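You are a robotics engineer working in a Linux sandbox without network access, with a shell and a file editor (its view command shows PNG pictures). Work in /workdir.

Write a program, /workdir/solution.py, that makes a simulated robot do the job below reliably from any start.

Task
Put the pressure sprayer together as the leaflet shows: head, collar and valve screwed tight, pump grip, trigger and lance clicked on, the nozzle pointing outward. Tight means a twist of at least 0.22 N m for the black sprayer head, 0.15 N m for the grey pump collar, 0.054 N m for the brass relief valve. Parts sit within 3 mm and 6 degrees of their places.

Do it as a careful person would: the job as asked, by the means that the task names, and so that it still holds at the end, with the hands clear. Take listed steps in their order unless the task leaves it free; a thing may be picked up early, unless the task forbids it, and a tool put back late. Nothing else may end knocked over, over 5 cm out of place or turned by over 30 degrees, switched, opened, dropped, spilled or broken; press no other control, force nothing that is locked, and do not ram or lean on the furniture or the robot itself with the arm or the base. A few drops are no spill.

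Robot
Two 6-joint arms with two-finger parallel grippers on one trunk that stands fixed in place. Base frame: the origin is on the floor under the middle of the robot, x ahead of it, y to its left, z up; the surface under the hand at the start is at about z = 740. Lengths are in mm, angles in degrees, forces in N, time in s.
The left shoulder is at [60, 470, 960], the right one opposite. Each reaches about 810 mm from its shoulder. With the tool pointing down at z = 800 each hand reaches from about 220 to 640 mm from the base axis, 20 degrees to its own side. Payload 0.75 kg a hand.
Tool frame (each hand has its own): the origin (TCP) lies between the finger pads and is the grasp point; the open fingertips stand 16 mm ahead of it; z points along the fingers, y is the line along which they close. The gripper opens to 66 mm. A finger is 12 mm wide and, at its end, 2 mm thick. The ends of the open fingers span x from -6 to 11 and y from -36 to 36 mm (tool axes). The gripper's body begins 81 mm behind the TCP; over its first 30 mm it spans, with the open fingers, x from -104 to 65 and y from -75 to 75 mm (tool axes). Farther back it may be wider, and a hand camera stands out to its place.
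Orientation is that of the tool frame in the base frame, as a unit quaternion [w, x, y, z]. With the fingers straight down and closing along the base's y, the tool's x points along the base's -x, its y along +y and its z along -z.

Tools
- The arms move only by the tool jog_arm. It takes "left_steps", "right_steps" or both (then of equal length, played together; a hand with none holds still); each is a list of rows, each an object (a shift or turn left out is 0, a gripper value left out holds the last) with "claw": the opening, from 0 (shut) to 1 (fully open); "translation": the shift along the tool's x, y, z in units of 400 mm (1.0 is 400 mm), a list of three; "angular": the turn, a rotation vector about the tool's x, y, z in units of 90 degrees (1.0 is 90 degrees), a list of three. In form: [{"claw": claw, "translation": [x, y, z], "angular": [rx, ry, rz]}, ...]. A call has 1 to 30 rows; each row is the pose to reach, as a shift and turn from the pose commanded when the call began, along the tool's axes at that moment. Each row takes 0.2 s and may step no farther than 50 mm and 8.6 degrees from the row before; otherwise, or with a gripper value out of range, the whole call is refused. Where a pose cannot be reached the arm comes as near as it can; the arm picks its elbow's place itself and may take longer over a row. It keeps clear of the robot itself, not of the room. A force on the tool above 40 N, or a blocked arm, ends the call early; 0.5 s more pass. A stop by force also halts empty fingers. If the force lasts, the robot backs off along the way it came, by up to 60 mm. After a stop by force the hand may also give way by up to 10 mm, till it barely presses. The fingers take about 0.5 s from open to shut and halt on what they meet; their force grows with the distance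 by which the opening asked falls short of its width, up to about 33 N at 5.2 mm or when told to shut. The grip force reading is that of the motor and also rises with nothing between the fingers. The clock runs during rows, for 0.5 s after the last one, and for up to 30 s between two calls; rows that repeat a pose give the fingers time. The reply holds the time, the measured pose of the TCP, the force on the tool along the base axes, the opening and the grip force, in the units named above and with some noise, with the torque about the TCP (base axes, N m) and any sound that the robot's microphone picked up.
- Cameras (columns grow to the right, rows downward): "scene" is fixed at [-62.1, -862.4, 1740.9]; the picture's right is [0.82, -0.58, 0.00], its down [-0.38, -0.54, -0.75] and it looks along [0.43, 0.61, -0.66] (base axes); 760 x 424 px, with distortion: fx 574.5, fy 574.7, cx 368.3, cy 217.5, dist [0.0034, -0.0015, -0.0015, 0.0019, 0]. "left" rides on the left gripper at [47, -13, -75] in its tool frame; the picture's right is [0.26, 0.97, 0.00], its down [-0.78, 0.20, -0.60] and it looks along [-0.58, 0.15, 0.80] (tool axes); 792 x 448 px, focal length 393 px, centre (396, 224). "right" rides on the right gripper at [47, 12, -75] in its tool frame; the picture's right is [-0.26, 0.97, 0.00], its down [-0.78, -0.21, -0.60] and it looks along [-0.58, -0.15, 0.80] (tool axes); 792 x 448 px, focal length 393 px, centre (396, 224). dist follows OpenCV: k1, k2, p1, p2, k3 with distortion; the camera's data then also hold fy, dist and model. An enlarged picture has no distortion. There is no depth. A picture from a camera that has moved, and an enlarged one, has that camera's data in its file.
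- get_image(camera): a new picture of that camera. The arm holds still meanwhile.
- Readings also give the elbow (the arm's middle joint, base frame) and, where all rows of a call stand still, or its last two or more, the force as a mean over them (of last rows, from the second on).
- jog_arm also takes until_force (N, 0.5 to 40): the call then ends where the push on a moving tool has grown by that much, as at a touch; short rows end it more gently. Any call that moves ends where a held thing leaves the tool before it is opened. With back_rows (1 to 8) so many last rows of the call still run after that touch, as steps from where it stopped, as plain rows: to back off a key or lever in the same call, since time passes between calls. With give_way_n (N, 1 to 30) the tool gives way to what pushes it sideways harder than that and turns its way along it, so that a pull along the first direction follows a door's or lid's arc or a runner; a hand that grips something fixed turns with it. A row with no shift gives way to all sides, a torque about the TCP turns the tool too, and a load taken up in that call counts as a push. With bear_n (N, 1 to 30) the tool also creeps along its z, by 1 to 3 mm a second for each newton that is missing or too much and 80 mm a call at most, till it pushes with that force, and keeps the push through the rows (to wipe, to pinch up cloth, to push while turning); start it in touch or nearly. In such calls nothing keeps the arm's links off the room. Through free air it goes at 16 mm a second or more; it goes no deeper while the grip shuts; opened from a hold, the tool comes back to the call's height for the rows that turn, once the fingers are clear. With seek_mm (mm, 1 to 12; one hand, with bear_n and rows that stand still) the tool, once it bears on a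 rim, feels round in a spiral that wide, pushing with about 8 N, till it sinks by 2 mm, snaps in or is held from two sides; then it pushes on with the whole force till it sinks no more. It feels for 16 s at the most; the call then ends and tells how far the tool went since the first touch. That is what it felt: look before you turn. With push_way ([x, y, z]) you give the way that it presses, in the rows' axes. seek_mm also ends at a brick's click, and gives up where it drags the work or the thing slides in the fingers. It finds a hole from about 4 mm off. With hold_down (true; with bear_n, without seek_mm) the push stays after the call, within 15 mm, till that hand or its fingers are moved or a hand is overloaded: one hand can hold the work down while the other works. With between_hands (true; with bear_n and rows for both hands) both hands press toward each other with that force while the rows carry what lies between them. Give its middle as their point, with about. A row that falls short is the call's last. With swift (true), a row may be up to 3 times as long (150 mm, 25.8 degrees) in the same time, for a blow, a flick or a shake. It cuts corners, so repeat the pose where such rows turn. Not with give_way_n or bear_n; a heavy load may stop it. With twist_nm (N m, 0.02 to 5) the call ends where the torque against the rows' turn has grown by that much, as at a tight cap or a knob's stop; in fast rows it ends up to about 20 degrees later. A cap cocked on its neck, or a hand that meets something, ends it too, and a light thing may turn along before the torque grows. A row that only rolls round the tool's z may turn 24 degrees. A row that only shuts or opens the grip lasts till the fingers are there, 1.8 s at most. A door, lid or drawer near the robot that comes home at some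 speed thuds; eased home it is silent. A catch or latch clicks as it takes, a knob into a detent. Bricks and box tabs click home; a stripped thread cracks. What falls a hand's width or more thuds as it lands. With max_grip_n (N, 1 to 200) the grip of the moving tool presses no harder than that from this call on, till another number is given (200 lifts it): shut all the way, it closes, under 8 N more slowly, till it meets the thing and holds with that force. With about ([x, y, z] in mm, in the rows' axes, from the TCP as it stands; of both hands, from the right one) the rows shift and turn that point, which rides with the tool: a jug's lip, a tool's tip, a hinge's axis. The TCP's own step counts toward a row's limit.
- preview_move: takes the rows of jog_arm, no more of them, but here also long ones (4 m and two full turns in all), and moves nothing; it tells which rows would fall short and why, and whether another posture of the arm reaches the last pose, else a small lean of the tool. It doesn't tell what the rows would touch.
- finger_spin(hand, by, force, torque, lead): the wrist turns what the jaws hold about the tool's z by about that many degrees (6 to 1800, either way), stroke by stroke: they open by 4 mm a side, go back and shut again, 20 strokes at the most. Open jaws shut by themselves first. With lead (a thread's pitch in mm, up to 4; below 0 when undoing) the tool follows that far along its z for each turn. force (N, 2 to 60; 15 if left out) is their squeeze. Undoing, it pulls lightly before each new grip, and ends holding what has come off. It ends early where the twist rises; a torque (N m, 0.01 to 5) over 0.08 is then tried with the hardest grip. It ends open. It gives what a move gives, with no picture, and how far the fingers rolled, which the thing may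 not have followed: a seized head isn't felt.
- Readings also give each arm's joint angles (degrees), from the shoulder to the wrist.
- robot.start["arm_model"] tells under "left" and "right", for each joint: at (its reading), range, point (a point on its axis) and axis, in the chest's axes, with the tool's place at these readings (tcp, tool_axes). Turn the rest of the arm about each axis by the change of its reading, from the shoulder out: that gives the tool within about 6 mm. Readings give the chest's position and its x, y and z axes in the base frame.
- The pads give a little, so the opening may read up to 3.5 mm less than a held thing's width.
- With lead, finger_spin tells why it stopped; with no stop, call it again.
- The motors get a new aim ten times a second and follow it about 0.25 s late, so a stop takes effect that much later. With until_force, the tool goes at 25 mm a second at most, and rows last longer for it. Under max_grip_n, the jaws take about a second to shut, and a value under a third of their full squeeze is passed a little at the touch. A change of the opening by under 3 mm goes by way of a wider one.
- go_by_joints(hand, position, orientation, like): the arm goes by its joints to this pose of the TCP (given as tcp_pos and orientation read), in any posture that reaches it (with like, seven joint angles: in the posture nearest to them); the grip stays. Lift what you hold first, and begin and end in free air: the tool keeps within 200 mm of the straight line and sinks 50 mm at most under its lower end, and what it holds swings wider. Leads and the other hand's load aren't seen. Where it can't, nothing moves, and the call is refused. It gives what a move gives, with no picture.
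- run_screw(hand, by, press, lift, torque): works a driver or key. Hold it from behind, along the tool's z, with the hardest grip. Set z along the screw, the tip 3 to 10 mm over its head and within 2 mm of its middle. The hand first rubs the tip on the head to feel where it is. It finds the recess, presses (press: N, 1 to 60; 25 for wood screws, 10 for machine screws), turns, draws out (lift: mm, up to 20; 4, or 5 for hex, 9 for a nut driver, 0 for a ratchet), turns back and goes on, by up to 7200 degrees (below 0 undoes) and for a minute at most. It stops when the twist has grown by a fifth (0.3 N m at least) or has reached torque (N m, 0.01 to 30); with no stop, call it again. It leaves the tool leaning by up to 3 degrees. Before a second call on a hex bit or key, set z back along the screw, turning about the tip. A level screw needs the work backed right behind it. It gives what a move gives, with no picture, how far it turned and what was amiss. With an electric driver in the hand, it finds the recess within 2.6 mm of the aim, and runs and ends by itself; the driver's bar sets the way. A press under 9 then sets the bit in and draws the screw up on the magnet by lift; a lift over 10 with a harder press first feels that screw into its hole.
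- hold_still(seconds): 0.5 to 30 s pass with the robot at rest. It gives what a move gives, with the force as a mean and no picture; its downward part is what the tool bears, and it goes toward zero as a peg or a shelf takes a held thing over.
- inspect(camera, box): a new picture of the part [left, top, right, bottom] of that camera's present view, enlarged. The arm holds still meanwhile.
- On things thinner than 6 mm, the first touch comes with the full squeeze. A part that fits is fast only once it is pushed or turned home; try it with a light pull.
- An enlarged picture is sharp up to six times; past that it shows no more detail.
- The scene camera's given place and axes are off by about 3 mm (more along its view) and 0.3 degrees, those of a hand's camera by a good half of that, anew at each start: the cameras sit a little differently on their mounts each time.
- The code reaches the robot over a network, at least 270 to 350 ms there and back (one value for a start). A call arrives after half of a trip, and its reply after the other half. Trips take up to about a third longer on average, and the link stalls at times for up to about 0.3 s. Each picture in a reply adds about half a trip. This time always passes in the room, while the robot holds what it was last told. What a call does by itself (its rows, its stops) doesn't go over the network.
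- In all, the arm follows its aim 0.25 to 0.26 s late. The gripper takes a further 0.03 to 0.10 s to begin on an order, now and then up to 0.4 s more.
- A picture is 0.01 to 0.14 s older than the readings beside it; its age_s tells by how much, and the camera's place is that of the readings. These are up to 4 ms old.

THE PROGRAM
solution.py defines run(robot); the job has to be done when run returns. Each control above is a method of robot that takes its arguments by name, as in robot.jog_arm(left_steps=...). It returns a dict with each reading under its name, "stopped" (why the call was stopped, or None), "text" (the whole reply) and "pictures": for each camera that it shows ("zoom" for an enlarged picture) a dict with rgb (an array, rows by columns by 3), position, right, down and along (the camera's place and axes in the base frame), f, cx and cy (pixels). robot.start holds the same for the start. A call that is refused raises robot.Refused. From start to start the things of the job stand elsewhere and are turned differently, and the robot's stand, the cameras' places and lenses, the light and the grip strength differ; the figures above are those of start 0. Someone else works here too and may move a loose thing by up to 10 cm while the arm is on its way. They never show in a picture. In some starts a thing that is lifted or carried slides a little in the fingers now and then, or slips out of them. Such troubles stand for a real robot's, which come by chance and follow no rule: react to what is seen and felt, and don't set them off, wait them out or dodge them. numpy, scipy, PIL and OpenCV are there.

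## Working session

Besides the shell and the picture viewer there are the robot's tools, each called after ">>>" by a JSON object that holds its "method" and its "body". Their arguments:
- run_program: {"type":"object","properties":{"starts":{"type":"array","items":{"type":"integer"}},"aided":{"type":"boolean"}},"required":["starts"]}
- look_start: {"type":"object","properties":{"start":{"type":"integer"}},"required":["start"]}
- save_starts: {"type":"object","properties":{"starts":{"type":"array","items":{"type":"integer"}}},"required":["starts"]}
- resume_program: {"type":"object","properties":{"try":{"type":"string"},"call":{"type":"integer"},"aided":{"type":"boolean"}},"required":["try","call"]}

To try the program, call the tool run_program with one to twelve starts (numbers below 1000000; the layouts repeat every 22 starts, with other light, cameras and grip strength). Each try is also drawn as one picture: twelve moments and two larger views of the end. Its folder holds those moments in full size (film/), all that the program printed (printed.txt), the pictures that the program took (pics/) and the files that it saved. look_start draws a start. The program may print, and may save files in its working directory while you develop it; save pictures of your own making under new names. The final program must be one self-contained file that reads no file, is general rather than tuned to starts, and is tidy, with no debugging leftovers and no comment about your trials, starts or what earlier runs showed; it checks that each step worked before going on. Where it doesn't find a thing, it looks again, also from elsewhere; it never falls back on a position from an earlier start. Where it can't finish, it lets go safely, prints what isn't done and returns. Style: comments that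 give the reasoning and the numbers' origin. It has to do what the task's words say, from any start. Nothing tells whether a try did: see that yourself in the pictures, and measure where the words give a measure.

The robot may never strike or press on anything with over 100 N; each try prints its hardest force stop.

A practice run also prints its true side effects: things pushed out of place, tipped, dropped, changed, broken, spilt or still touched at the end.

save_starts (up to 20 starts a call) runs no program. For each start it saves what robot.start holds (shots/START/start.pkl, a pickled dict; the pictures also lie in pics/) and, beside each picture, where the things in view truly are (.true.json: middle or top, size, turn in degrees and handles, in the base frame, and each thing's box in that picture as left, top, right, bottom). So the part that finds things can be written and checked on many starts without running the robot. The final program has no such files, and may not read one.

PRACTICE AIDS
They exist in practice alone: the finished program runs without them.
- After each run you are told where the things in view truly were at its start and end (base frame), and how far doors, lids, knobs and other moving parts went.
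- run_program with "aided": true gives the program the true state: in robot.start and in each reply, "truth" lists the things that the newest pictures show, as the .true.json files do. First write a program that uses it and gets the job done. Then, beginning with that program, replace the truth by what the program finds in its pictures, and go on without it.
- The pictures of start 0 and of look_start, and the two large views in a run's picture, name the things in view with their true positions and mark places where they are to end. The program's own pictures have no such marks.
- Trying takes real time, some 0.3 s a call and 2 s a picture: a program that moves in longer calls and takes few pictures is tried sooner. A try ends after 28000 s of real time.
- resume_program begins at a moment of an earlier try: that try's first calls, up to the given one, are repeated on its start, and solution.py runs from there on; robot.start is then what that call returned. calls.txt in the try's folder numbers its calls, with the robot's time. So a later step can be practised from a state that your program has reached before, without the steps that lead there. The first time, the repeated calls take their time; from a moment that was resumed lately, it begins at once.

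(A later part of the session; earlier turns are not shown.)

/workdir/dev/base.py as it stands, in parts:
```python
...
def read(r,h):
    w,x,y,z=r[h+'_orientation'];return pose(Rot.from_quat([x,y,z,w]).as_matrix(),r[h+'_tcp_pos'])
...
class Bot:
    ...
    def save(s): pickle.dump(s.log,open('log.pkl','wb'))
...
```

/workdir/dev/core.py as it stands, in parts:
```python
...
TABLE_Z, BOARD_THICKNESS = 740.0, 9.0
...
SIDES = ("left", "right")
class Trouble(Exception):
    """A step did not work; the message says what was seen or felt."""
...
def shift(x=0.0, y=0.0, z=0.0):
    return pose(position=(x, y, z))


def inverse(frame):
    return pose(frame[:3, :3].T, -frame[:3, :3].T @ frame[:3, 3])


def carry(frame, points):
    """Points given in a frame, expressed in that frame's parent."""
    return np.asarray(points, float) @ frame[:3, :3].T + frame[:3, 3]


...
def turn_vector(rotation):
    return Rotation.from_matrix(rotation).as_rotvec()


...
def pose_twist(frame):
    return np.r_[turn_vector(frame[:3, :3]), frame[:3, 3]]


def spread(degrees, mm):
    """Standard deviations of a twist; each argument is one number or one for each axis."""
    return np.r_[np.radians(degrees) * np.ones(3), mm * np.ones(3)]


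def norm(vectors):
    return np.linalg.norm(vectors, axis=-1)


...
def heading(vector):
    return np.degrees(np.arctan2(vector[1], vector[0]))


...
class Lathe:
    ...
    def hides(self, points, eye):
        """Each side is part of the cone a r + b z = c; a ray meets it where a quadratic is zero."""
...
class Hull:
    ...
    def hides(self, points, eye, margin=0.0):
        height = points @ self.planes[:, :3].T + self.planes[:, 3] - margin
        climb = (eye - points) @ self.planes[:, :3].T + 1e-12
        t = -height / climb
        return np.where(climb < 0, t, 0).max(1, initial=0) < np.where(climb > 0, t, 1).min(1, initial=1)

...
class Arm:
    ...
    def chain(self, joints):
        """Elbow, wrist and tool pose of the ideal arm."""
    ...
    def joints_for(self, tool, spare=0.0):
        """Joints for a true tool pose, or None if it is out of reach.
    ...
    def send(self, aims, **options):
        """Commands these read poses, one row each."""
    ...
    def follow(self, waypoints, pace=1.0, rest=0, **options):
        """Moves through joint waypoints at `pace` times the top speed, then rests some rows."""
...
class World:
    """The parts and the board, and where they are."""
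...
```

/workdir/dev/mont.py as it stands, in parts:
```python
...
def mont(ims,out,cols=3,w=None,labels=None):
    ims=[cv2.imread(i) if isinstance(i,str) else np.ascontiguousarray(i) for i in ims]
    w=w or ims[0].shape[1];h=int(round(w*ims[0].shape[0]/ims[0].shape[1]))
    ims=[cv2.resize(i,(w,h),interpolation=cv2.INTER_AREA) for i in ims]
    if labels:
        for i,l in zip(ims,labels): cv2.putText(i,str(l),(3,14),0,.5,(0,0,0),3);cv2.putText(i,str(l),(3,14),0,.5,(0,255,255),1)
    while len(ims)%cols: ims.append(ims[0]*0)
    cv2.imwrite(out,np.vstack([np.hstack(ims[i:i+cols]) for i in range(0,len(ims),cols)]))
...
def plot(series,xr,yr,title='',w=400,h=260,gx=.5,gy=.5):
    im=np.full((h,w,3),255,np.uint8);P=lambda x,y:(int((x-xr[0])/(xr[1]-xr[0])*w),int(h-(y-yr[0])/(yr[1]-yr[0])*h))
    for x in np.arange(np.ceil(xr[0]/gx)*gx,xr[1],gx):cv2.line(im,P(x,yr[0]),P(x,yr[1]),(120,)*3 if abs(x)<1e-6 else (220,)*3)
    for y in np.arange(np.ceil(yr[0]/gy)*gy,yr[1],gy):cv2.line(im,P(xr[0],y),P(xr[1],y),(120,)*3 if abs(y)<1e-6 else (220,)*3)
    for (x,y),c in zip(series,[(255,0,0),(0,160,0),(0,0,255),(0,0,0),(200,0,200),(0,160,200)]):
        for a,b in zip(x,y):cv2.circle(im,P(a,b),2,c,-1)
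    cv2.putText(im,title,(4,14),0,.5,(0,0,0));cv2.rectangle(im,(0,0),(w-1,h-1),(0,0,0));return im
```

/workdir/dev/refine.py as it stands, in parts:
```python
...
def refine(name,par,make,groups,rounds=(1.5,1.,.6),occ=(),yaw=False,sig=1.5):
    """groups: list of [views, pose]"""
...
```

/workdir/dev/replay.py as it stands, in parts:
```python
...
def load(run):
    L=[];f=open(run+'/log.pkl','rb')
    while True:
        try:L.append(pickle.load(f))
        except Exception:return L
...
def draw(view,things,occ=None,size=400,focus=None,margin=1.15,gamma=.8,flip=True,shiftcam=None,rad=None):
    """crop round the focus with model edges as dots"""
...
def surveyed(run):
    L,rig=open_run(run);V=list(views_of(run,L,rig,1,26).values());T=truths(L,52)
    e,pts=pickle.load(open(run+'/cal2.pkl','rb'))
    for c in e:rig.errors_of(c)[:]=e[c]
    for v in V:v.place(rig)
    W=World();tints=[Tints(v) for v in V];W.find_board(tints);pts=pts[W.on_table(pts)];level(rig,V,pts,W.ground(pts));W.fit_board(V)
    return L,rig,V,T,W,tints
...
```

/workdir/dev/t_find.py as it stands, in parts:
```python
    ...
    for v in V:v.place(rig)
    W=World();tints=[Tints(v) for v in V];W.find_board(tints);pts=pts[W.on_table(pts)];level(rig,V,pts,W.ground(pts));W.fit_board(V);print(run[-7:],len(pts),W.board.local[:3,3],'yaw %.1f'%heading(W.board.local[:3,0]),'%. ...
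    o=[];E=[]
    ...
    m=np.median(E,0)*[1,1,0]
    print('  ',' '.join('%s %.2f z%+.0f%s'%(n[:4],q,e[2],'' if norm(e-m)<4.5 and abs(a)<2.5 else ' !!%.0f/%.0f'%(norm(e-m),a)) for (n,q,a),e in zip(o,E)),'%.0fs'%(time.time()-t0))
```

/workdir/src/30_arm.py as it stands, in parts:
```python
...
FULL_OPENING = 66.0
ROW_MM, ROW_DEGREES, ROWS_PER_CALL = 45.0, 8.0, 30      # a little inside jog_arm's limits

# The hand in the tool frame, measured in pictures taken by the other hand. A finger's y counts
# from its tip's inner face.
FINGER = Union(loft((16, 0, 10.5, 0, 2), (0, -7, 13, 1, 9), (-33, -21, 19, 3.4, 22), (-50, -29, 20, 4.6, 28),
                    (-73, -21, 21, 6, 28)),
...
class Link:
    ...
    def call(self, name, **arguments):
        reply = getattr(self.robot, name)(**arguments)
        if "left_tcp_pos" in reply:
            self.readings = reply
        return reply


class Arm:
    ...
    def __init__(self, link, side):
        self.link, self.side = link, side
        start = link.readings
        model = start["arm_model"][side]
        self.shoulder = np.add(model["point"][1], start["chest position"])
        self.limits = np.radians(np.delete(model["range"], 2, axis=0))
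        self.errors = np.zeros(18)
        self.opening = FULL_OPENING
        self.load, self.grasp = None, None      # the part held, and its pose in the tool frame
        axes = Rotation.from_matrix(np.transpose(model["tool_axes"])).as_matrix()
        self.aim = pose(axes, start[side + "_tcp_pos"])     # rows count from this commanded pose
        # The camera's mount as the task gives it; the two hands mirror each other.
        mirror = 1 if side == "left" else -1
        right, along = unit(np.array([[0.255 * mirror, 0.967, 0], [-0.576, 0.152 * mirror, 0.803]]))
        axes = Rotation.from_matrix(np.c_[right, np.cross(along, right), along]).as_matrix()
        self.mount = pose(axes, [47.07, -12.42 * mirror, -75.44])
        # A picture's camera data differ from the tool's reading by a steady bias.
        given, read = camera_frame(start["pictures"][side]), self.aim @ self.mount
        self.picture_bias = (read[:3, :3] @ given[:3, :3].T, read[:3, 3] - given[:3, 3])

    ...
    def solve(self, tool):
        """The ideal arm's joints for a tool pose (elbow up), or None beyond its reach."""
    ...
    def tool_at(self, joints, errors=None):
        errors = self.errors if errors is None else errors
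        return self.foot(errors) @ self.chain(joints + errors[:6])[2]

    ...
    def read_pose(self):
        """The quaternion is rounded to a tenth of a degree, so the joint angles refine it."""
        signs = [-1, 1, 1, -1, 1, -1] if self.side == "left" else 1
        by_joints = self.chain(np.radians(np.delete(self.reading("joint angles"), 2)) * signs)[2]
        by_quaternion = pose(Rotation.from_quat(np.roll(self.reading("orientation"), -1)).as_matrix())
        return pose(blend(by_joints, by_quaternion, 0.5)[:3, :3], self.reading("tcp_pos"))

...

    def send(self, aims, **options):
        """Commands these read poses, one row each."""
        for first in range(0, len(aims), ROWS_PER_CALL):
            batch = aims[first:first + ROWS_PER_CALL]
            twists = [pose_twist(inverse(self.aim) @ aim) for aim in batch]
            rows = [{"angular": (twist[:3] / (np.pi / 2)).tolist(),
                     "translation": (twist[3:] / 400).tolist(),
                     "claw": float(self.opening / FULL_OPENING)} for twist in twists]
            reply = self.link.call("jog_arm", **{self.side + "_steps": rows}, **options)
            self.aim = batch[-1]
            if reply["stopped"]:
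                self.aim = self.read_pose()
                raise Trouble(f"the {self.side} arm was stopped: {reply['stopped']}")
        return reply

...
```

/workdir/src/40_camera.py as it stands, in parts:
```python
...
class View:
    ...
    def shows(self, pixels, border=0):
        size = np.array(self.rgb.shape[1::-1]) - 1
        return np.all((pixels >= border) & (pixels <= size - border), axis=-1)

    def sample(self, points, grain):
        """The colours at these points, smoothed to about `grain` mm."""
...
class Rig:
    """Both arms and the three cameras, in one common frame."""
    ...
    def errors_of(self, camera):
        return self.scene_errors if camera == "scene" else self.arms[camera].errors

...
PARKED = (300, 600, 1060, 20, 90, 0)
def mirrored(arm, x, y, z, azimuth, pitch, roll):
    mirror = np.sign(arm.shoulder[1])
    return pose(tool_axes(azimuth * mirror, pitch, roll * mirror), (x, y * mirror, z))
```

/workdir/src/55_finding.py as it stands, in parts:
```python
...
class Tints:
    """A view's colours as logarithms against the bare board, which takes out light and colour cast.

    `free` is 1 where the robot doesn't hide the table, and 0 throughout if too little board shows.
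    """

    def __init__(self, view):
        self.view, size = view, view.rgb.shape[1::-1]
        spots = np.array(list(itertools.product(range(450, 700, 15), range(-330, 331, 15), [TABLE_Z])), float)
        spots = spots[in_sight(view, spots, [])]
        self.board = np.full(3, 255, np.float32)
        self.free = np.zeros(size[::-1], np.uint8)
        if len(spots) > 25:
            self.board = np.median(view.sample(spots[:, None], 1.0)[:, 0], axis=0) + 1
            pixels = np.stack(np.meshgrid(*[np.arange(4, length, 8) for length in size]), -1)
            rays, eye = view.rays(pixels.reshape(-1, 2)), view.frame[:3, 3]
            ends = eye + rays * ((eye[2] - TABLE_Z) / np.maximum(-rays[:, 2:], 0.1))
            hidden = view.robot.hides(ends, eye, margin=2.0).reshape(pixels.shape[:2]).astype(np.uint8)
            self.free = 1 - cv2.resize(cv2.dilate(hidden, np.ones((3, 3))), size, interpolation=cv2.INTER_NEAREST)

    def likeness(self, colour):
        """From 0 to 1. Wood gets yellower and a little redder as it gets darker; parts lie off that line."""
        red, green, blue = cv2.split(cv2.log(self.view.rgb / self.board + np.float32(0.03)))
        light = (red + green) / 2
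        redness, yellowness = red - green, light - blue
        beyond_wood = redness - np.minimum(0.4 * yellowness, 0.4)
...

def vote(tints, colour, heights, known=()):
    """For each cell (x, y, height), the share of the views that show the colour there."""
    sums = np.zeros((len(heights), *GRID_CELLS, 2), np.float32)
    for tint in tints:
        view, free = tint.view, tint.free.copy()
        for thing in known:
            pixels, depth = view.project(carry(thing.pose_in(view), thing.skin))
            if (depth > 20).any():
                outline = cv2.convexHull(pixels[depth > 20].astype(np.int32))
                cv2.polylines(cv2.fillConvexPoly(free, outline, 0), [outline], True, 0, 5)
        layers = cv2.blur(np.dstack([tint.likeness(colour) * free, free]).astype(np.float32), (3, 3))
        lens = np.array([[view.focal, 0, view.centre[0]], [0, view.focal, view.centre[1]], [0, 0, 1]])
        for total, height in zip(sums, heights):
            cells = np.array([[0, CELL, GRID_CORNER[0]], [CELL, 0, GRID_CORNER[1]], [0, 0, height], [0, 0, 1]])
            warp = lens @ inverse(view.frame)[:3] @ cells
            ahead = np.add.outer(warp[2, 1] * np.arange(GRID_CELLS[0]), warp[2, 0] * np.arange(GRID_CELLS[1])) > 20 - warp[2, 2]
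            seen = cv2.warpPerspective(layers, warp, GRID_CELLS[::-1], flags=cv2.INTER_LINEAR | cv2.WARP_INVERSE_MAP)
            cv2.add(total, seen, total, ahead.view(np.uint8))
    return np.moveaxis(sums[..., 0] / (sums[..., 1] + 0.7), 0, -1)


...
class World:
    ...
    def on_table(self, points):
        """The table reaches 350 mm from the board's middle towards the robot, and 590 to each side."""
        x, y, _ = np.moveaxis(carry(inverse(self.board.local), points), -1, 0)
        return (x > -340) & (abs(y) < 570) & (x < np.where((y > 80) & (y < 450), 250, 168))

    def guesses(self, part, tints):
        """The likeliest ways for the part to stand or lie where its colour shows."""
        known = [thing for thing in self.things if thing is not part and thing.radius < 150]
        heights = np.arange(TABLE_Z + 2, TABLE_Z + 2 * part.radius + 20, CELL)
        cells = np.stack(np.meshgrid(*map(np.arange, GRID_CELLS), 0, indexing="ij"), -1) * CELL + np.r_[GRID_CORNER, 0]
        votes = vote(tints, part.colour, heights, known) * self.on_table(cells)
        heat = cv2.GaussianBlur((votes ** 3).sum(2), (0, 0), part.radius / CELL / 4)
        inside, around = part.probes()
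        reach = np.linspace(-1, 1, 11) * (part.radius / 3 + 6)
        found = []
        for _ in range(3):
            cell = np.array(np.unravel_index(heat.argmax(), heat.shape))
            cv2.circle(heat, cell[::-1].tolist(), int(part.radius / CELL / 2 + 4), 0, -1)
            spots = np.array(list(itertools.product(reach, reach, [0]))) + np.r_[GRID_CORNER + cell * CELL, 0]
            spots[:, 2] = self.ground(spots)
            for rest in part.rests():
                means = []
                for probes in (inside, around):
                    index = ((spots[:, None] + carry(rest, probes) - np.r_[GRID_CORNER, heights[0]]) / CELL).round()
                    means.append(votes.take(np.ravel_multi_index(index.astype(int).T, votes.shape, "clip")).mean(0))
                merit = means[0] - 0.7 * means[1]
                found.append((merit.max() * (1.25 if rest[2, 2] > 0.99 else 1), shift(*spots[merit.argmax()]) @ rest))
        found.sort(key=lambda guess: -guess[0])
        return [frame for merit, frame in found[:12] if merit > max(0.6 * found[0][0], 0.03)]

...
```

View /workdir/v/a.png

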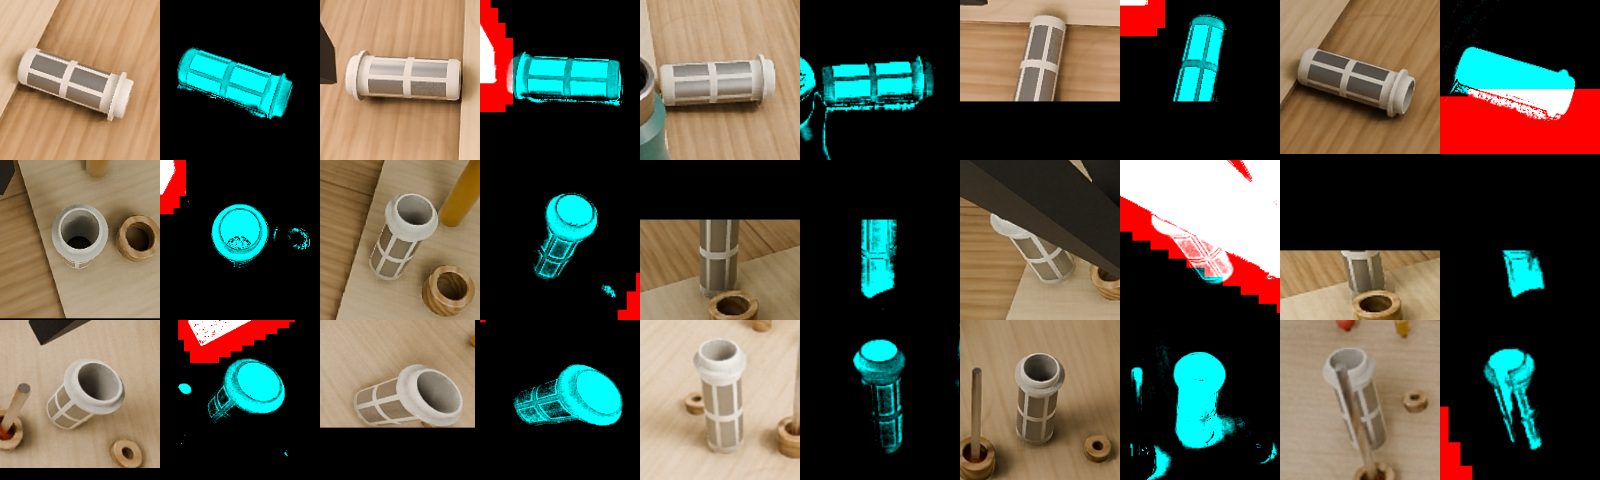

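```bash
cd /workdir && python3 - <<'E'
s=open('/workdir/src/55_finding.py').read()
s=s.replace('''        self.free = np.zeros(size[::-1], np.uint8)
        if len(spots) > 25:
            self.board = np.median(view.sample(spots[:, None], 1.0)[:, 0], axis=0) + 1
            pixels = np.stack(np.meshgrid(*[np.arange(4, length, 8) for length in size]), -1)
            rays, eye = view.rays(pixels.reshape(-1, 2)), view.frame[:3, 3]
            ends = eye + rays * ((eye[2] - TABLE_Z) / np.maximum(-rays[:, 2:], 0.1))
            hidden = view.robot.hides(ends, eye, margin=2.0).reshape(pixels.shape[:2]).astype(np.uint8)
            self.free = 1 - cv2.resize(cv2.dilate(hidden, np.ones((3, 3))), size, interpolation=cv2.INTER_NEAREST)
''','''        if len(spots) > 25:
            self.board = np.median(view.sample(spots[:, None], 1.0)[:, 0], axis=0) + 1
        pixels = np.stack(np.meshgrid(*[np.arange(4, length, 8) for length in size]), -1)
        rays, eye = view.rays(pixels.reshape(-1, 2)), view.frame[:3, 3]
        ends = eye + rays * ((eye[2] - TABLE_Z) / np.maximum(-rays[:, 2:], 0.05))
        self.hidden = view.robot.hides(ends, eye, margin=1.0).reshape(pixels.shape[:2]) | (len(spots) <= 25)
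        self.behind = ends.reshape(*pixels.shape[:2], 3)

    def free(self, backdrop=None):
        """1 in the pixels that count. `backdrop` tells what of the table's plane may lie behind them."""
        hidden = self.hidden | ~backdrop(self.behind) if backdrop else self.hidden
        return 1 - cv2.resize(cv2.dilate(hidden.astype(np.uint8), np.ones((3, 3))), self.view.rgb.shape[1::-1])
''')
s=s.replace('''colour cast.

    `free` is 1 where the robot doesn't hide the table, and 0 throughout if too little board shows.
    """''','''colour cast.

    Pixels that show the robot don't count, nor does a view with too little of the board in it.
    """''')
s=s.replace("def vote(tints, colour, heights, known=()):","def vote(tints, colour, heights, known=(), backdrop=None):").replace("tint.free.copy()","tint.free(backdrop)")
s=s.replace('''        votes = vote(tints, part.colour, heights, known) * self.on_table(cells)
''','''        backdrop = self.on_table if part.colour == "pale" else None     # the wall and the leaflet are pale too
        votes = vote(tints, part.colour, heights, known, backdrop) * self.on_table(cells)
''')
open('/workdir/src/55_finding.py','w').write(s)
s=open('/workdir/dev/t_find.py').read()
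s=s.replace(",[rig.errors_of(c)[9:12].round(1) for c in SIDES])",",end='')").replace("len(pts),W.board.local[:3,3],'yaw %.1f'%heading(W.board.local[:3,0]),'%.1fs'%(time.time()-t0)","''").replace("%s %.2f z%+.0f%s'%(n[:4],q,e[2],","%s %.2f%s'%(n[:4],q,")
open('/workdir/dev/t_find.py','w').write(s)
E
cat > dev/par.sh <<'E'
#!/bin/bash
# par.sh script args... : splits args over 2 processes
s=$1; shift; n=$(( ($#+1)/2 )); ./py $s "${@:1:$n}" > /tmp/pa.txt 2>&1 & ./py $s "${@:$((n+1))}" > /tmp/pb.txt 2>&1; wait; cat /tmp/pa.txt /tmp/pb.txt
E
chmod +x dev/par.sh; ./build; dev/par.sh dev/t_find.py runs/013*
```

```text
start22    flas 0.62 head 0.70 seal 0.69 rod 0.61 lanc 0.48 barr 0.55 stra 0.59 grip 0.54 coll 0.52 trig 0.72 valv 0.52 26s
start23    flas 0.66 head 0.69 seal 0.70 rod 0.65 lanc 0.51 barr 0.60 stra 0.58 grip 0.59 coll 0.62 trig 0.67 valv 0.54 23s
start24    flas 0.62 head 0.58 seal 0.64 rod 0.58 lanc 0.47 barr 0.56 stra 0.47 grip 0.51 coll 0.64 trig 0.66 valv 0.46 23s
start25    flas 0.61 head 0.65 seal 0.65 rod 0.61 lanc 0.46 barr 0.55 stra 0.49 grip 0.47 coll 0.53 trig 0.70 valv 0.48 25s
start26    flas 0.62 head 0.64 seal 0.67 rod 0.56 lanc 0.42 barr 0.61 stra 0.54 grip 0.53 coll 0.58 trig 0.58 valv 0.38 25s
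start27    flas 0.62 head 0.66 seal 0.69 rod 0.57 lanc 0.46 barr 0.58 stra 0.53 grip 0.58 coll 0.67 trig 0.64 valv 0.50 !!1/3 21s
start28    flas 0.57 head 0.66 seal 0.66 rod 0.54 lanc 0.40 barr 0.54 stra 0.49 grip 0.51 coll 0.57 trig 0.56 valv 0.42 25s
start29    flas 0.61 head 0.62 seal 0.68 rod 0.60 lanc 0.41 barr 0.60 stra 0.54 grip 0.51 coll 0.52 trig 0.63 valv 0.44 20s
start30    flas 0.60 head 0.65 seal 0.73 rod 0.59 lanc 0.46 !!5/0 barr 0.60 stra 0.53 grip 0.51 coll 0.54 trig 0.60 valv 0.47 24s
start31    flas 0.59 head 0.62 seal 0.68 rod 0.57 lanc 0.45 barr 0.58 stra 0.53 grip 0.53 coll 0.55 trig 0.53 valv 0.40 29s
start32    flas 0.66 head 0.62 seal 0.59 rod 0.54 lanc 0.48 barr 0.57 stra 0.51 grip 0.50 coll 0.67 trig 0.61 valv 0.50 23s
```

```bash
cd /workdir
cat > dev/x4.py <<'E'
def run(robot):
    rig=Rig(Spy(robot));rng=np.random.default_rng(1);rec=[]
    for arm in rig.arms.values(): arm.follow([arm.joints_for(mirrored(arm,*PARKED))])
    for pi,(side,P) in enumerate((('right',(330,40,1000,-55,90,0)),('left',(330,0,1020,-60,55,0)))):
        a=rig.arms[side];q0=a.joints_for(mirrored(a,*P));a.follow([q0],rest=2)
        mid=np.radians([0,-.5,0,0,0,0]);half=np.radians([.4,1,1,.3,.3,.3])
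        for i in range(130):
            q=a.joints;mode=i%2
            s=np.where(rng.random(6)<.5+np.clip((q0-q)/np.radians(2),-.5,.5),1,-1)
            u=s*(half*rng.uniform(.6,1.0,6)+np.radians(rng.uniform(0,.5,6)))*(rng.random(6)<.7)
            prof=[1,1,1,0] if mode==0 else [.6,.75,.88,1,1,1,.5,0]
            a.send([a.chain(q+mid+u*k)[2] for k in prof]);rec.append(np.r_[pi,mode,np.degrees(u),np.degrees(a.joints-q)])
        a.follow([a.joints_for(mirrored(a,*PARKED))])
    np.save('rec.npy',rec)
E
./build dev/x4.py; cat > /tmp/m.py <<'E'
from replay import *
ims=[]
for run in sys.argv[1:]:
  R=np.load(run+'/rec.npy')
  for p in (0,1):
    for j in range(6):
        r=[R[(R[:,0]==p)&(R[:,1]==m)] for m in (0,1)];w=1.6 if j in(1,2) else 1
        ims.append(plot([(x[:,2+j],x[:,8+j]) for x in r],(-w,w),(-1,1),'p%d j%d'%(p,j),266,266,.25,.25))
mont(ims,'v/a.png',6)
E
```

```text
(no output)
```

>>> {"method": "run_program", "body": {"starts": [23,24], "aided": true}}

```text
start 23: the program ran to its end; ended at 564 s after 266 calls; force stops 0; side effects: none; picture: runs/014_start23/film.png
truly, at the start (base frame, mm): teal sprayer flask middle [486.0, 43.0, 824.0], turned -66.0 degrees; white strainer tube middle [512.0, 429.0, 797.0], turned 64.0 degrees; red neck seal middle [470.0, 270.0, 759.0], turned -90.0 degrees; brass pump barrel middle [590.0, 378.0, 808.0], turned 150.0 degrees; piston rod middle [470.0, -90.0, 820.0], turned -90.0 degrees; black sprayer head middle [617.0, 183.0, 780.0], turned 157.0 degrees; grey pump collar middle [386.0, 162.0, 754.0], turned 158.0 degrees; yellow pump grip middle [309.0, -132.0, 755.0], turned -14.0 degrees; brass relief valve middle [478.0, -359.0, 761.0], turned -57.0 degrees; red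 thumb trigger middle [657.0, -86.0, 760.0], turned -86.0 degrees; brass spray lance middle [580.0, -285.0, 789.0], turned -90.0 degrees; sprayer kit board middle [560.0, 40.0, 776.0], turned -90.0 degrees
truly, at the end (base frame, mm): teal sprayer flask middle [486.0, 43.0, 824.0], turned -66.0 degrees; white strainer tube middle [512.0, 429.0, 797.0], turned 64.0 degrees; red neck seal middle [470.0, 270.0, 759.0], turned -90.0 degrees; brass pump barrel middle [590.0, 378.0, 808.0], turned 150.0 degrees; piston rod middle [470.0, -90.0, 820.0], turned -90.0 degrees; black sprayer head middle [617.0, 183.0, 780.0], turned 157.0 degrees; grey pump collar middle [386.0, 162.0, 754.0], turned 158.0 degrees; yellow pump grip middle [309.0, -132.0, 755.0], turned -14.0 degrees; brass relief valve middle [478.0, -359.0, 761.0], turned -57.0 degrees; red thumb trigger middle [657.0, -86.0, 760.0], turned -86.0 degrees; brass spray lance middle [580.0, -285.0, 789.0], turned -90.0 degrees

start 24: the program ran to its end; ended at 557 s after 266 calls; force stops 0; side effects: none; picture: runs/014_start24/film.png
truly, at the start (base frame, mm): teal sprayer flask middle [469.0, -71.0, 824.0], turned -17.0 degrees; white strainer tube middle [461.0, 357.0, 797.0], turned 133.0 degrees; red neck seal middle [470.0, 170.0, 759.0], turned -90.0 degrees; brass pump barrel middle [675.0, 143.0, 808.0], turned -137.0 degrees; piston rod middle [470.0, -190.0, 820.0], turned -90.0 degrees; black sprayer head middle [637.0, -30.0, 780.0], turned 22.0 degrees; grey pump collar middle [544.0, -200.0, 758.0], turned 162.0 degrees; yellow pump grip middle [493.0, -331.0, 764.0], turned 78.0 degrees; brass relief valve middle [377.0, -14.0, 752.0], turned 40.0 degrees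; red thumb trigger middle [516.0, -407.0, 760.0], turned 115.0 degrees; brass spray lance middle [580.0, -385.0, 789.0], turned -90.0 degrees; sprayer kit board middle [560.0, -60.0, 776.0], turned -90.0 degrees
truly, at the end (base frame, mm): teal sprayer flask middle [469.0, -71.0, 824.0], turned -17.0 degrees; white strainer tube middle [461.0, 357.0, 797.0], turned 133.0 degrees; red neck seal middle [470.0, 170.0, 759.0], turned -90.0 degrees; brass pump barrel middle [675.0, 143.0, 808.0], turned -137.0 degrees; piston rod middle [470.0, -190.0, 820.0], turned -90.0 degrees; black sprayer head middle [637.0, -30.0, 780.0], turned 22.0 degrees; yellow pump grip middle [493.0, -331.0, 764.0], turned 78.0 degrees; brass relief valve middle [377.0, -14.0, 752.0], turned 40.0 degrees; red thumb trigger middle [516.0, -407.0, 760.0], turned 115.0 degrees; brass spray lance middle [580.0, -385.0, 789.0], turned -90.0 degrees
```

```bash
cd /workdir && ./py /tmp/m.py runs/014*
```

```text
(no output)
```

View /workdir/v/a.png

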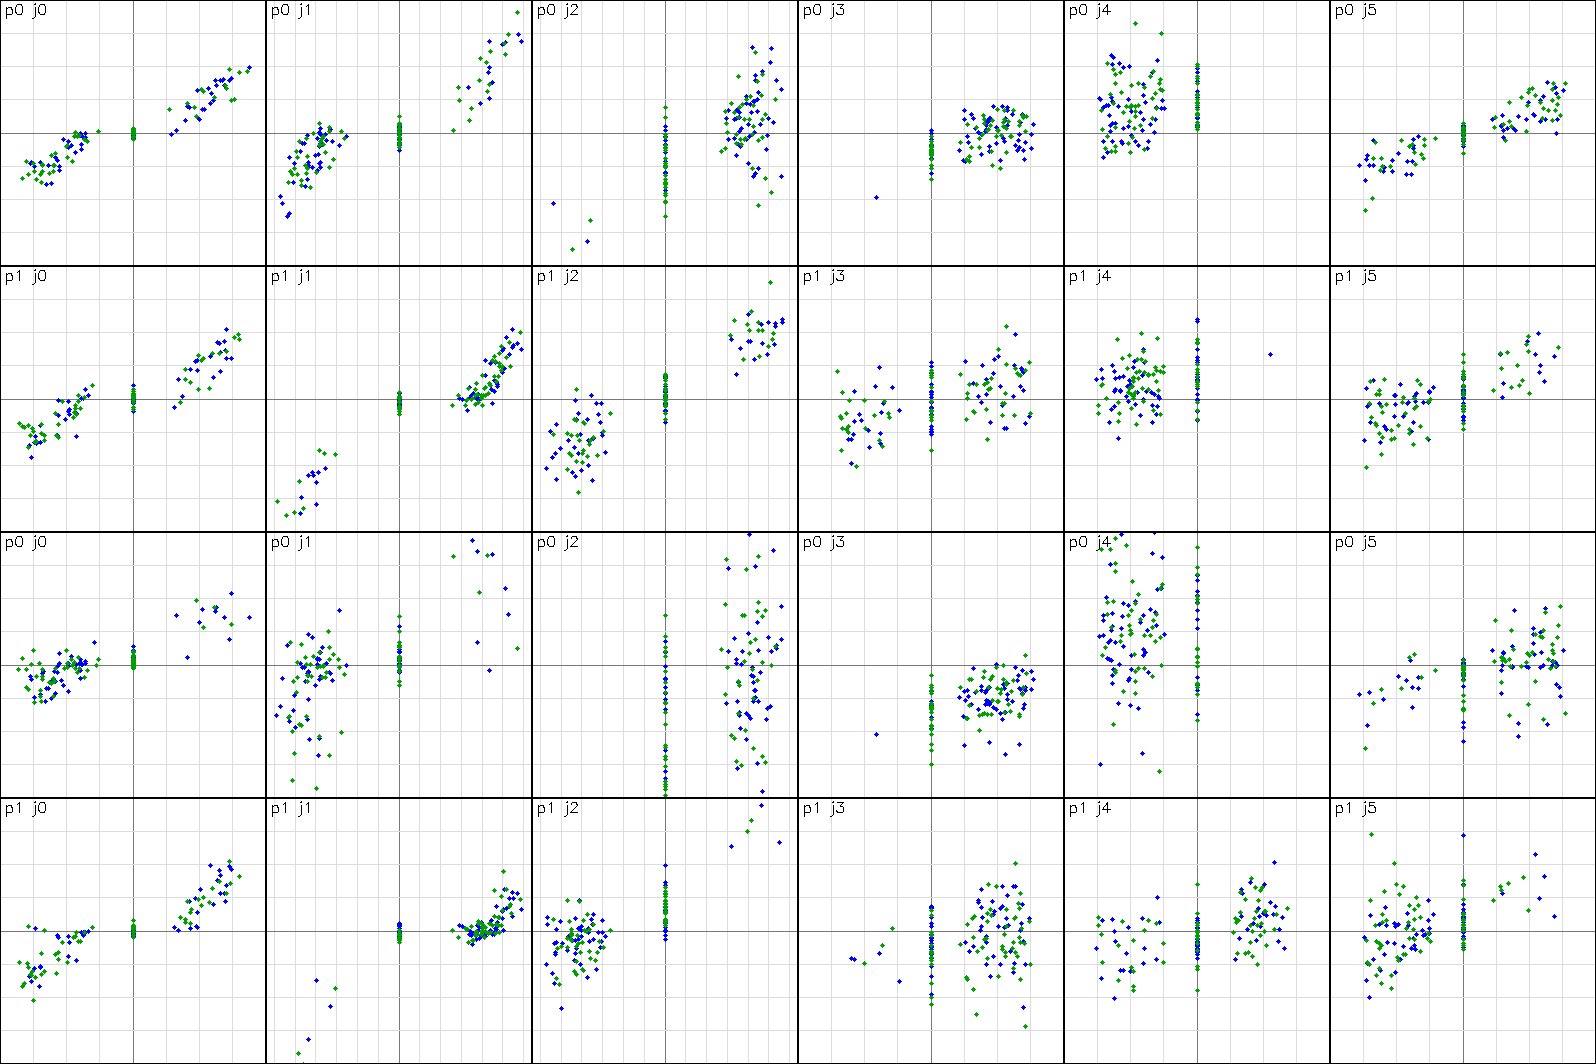

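```bash
cd /workdir && python3 - <<'E'
s=open('/workdir/src/30_arm.py').read()
a=s.index('    def send(');
s=s[:a]+'''    def go(self, joints):
        """One move by the robot's own planner. It leaves the commanded pose exactly known."""
        aim = self.chain(joints)[2]
        self.link.call("go_by_joints", hand=self.side, position=aim[:3, 3].tolist(),
                       orientation=np.roll(Rotation.from_matrix(aim[:3, :3]).as_quat(), 1).tolist())
        self.aim = aim

    def send(self, aims, **options):
        """Commands these read poses, one row each."""
        for first in range(0, len(aims), ROWS_PER_CALL):
            batch = aims[first:first + ROWS_PER_CALL]
            twists = [pose_twist(inverse(self.aim) @ aim) for aim in batch]
            rows = [{"angular": (twist[:3] / (np.pi / 2)).tolist(),
                     "translation": (twist[3:] / 400).tolist(),
                     "claw": float(self.opening / FULL_OPENING)} for twist in twists]
            reply = self.link.call("jog_arm", **{self.side + "_steps": rows}, **options)
            self.aim = batch[-1]
            if reply["stopped"]:
                self.aim = self.read_pose()
                raise Trouble(f"the {self.side} arm was stopped: {reply['stopped']}")
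        return reply

    def follow(self, waypoints, pace=1.0, rest=0, **options):
        """Leads the aim through joint waypoints at `pace` times the top speed, then rests some rows."""
        aims, previous = [self.aim], self.solve(self.aim)
        for joints in waypoints:
            count = 1
            while True:
                steps = [aims[-1]] + [self.chain(previous + (joints - previous) * (i + 1) / count)[2]
                                      for i in range(count)]
                twists = np.array([pose_twist(inverse(a) @ b) for a, b in zip(steps, steps[1:])])
                excess = max(norm(twists[:, 3:]).max() / ROW_MM,
                             np.degrees(norm(twists[:, :3]).max()) / ROW_DEGREES) / pace
                if excess <= 1:
                    break
                count = int(np.ceil(count * excess))
            aims += steps[1:]
            self.slack, previous = np.clip(self.slack + joints - previous, -STICTION, STICTION), joints
        return self.send(aims[1:] + aims[-1:] * rest, **options)

    def nudge(self, change, pace=0.3, **options):
        """Turns the joints by `change`; the aim of one that reverses first crosses its friction band."""
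        take_up = np.where(change == 0, 0, np.sign(change) * STICTION - self.slack)
        begun = self.solve(self.aim) + take_up
        small = abs(change).max() < np.radians(1)
        return self.follow([begun + change] if small else [begun, begun + change], pace, rest=1, **options)

    def miss(self, target, point, joints):
        """The twist (base axes) that would bring this point of the tool to where `target` has it."""
        tool = self.tool_at(joints)
        return np.r_[turn_vector(target[:3, :3] @ tool[:3, :3].T), carry(target, point) - carry(tool, point)]

    def step_towards(self, target, point, tolerance):
        """Each joint that moves adds scatter, so this takes as few as will do, the wrist's first."""
        joints = self.joints
        miss = self.miss(target, point, joints) / tolerance
        slopes = np.transpose([miss - self.miss(target, point, joints + step) / tolerance for step in 1e-4 * np.eye(6)]) / 1e-4
        for used in ([3], [4], [1], [3, 4], [1, 4], [3, 4, 5], [1, 3, 4, 5], [0, 1, 3, 4, 5], [1, 2, 3, 4, 5], [0, 1, 2, 3, 4, 5]):
            change = np.zeros(6)
            change[used] = np.linalg.lstsq(slopes[:, used], miss, rcond=None)[0]
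            if norm(miss - slopes @ change) < 0.6:
                break
        return change

    def settle(self, target, tolerance, point=(0, 0, 0), tries=25):
        """Brings a point of the tool within `tolerance` (a spread) of the target. Returns what is left, in tolerances."""
        for _ in range(tries):
            left = norm(self.miss(target, point, self.joints) / tolerance)
            if left < 1:
                break
            self.nudge(self.step_towards(target, point, tolerance) * (1.0 if left > 6 else GAIN))
        return norm(self.miss(target, point, self.joints) / tolerance)

    def set_fingers(self, opening, rows=2, **options):
        self.opening = float(np.clip(opening, 0, FULL_OPENING))
        return self.send([self.aim] * rows, **options)


'''
s=s.replace('''

# The hand in the tool''','''
STICTION = np.radians([0.3, 0.6, 0.5, 0.1, 0.1, 0.15])  # how far a joint's aim must lead before it moves
GAIN = 0.7

# The hand in the tool''',1).replace('''
# The hand in the tool frame''','''
# The hand in the tool frame''')
s=s.replace("        self.opening = FULL_OPENING\n","        self.opening = FULL_OPENING\n        self.slack = np.zeros(6)                # where each joint's aim lies in its friction band\n")
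open('/workdir/src/30_arm.py','w').write(s)
E
grep -c STICTION src/30_arm.py
cat > dev/x4.py <<'E'
def run(robot):
    global GAIN
    rig=Rig(Spy(robot));rng=np.random.default_rng(1)
    for arm in rig.arms.values():
        q=arm.joints_for(mirrored(arm,*PARKED));arm.follow([q]);say('follow',np.degrees(arm.joints-q));arm.go(q);say('go',np.degrees(arm.joints-q))
    for pi,(side,P,pt) in enumerate((('right',(330,40,970,-55,90,0),(0,0,25)),('left',(330,0,1000,-60,55,0),(55,0,85)))):
        a=rig.arms[side];T0=mirrored(a,*P);q0=a.joints_for(T0);a.follow([q0],rest=2);say('at',np.degrees(a.joints-q0))
        for GAIN in (.8,.45):
          N=[];D=[]
          for i in range(8):
            T=shift(*rng.normal(size=3)*3)@T0;n=_st['n'];tol=spread(1.2,np.array([.4,.4,1.]));tr=[]
            for k in range(25):
                tr.append(a.miss(T,pt,a.joints)[3:].round(1).tolist())
                if a.settle(T,tol,pt,1)<1:break
            N.append(_st['n']-n)
            if i<2:say(tr)
            m0=a.miss(T,pt,a.joints);T=shift(z=-4)@T;ch=a.step_towards(T,pt,spread(3,np.array([.7,.7,2.])));a.nudge(ch);D.append((a.miss(T,pt,a.joints))[3:].round(1).tolist())
          say(side,GAIN,N,'aim-q',np.degrees(a.solve(a.aim)-a.joints-a.slack));say('   down',D)
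        a.follow([a.joints_for(mirrored(a,*PARKED))])
E
./build dev/x4.py
```

```text
3
```

>>> {"method": "run_program", "body": {"starts": [23,24], "aided": true}}

```text
start 23: the program ran to its end; ended at 705 s after 534 calls; force stops 0; side effects: none; picture: runs/015_start23/film.png
truly, at the start (base frame, mm): teal sprayer flask middle [486.0, 43.0, 824.0], turned -66.0 degrees; white strainer tube middle [512.0, 429.0, 797.0], turned 64.0 degrees; red neck seal middle [470.0, 270.0, 759.0], turned -90.0 degrees; brass pump barrel middle [590.0, 378.0, 808.0], turned 150.0 degrees; piston rod middle [470.0, -90.0, 820.0], turned -90.0 degrees; black sprayer head middle [617.0, 183.0, 780.0], turned 157.0 degrees; grey pump collar middle [386.0, 162.0, 754.0], turned 158.0 degrees; yellow pump grip middle [309.0, -132.0, 755.0], turned -14.0 degrees; brass relief valve middle [478.0, -359.0, 761.0], turned -57.0 degrees; red thumb trigger middle [657.0, -86.0, 760.0], turned -86.0 degrees; brass spray lance middle [580.0, -285.0, 789.0], turned -90.0 degrees; sprayer kit board middle [560.0, 40.0, 776.0], turned -90.0 degrees
truly, at the end (base frame, mm): teal sprayer flask middle [486.0, 43.0, 824.0], turned -66.0 degrees; white strainer tube middle [512.0, 429.0, 797.0], turned 64.0 degrees; red neck seal middle [470.0, 270.0, 759.0], turned -90.0 degrees; brass pump barrel middle [590.0, 378.0, 808.0], turned 150.0 degrees; piston rod middle [470.0, -90.0, 820.0], turned -90.0 degrees; black sprayer head middle [617.0, 183.0, 780.0], turned 157.0 degrees; grey pump collar middle [386.0, 162.0, 754.0], turned 158.0 degrees; yellow pump grip middle [309.0, -132.0, 755.0], turned -14.0 degrees; brass relief valve middle [478.0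, -359.0, 761.0], turned -57.0 degrees; red thumb trigger middle [657.0, -86.0, 760.0], turned -86.0 degrees; brass spray lance middle [580.0, -285.0, 789.0], turned -90.0 degrees

start 24: the program ran to its end; ended at 675 s after 525 calls; force stops 0; side effects: none; picture: runs/015_start24/film.png
truly, at the start (base frame, mm): teal sprayer flask middle [469.0, -71.0, 824.0], turned -17.0 degrees; white strainer tube middle [461.0, 357.0, 797.0], turned 133.0 degrees; red neck seal middle [470.0, 170.0, 759.0], turned -90.0 degrees; brass pump barrel middle [675.0, 143.0, 808.0], turned -137.0 degrees; piston rod middle [470.0, -190.0, 820.0], turned -90.0 degrees; black sprayer head middle [637.0, -30.0, 780.0], turned 22.0 degrees; grey pump collar middle [544.0, -200.0, 758.0], turned 162.0 degrees; yellow pump grip middle [493.0, -331.0, 764.0], turned 78.0 degrees; brass relief valve middle [377.0, -14.0, 752.0], turned 40.0 degrees; red thumb trigger middle [516.0, -407.0, 760.0], turned 115.0 degrees; brass spray lance middle [580.0, -385.0, 789.0], turned -90.0 degrees; sprayer kit board middle [560.0, -60.0, 776.0], turned -90.0 degrees
truly, at the end (base frame, mm): teal sprayer flask middle [469.0, -71.0, 824.0], turned -17.0 degrees; white strainer tube middle [461.0, 357.0, 797.0], turned 133.0 degrees; red neck seal middle [470.0, 170.0, 759.0], turned -90.0 degrees; brass pump barrel middle [675.0, 143.0, 808.0], turned -137.0 degrees; piston rod middle [470.0, -190.0, 820.0], turned -90.0 degrees; black sprayer head middle [637.0, -30.0, 780.0], turned 22.0 degrees; yellow pump grip middle [493.0, -331.0, 764.0], turned 78.0 degrees; brass relief valve middle [377.0, -14.0, 752.0], turned 40.0 degrees; red thumb trigger middle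 [516.0, -407.0, 760.0], turned 115.0 degrees; brass spray lance middle [580.0, -385.0, 789.0], turned -90.0 degrees
```

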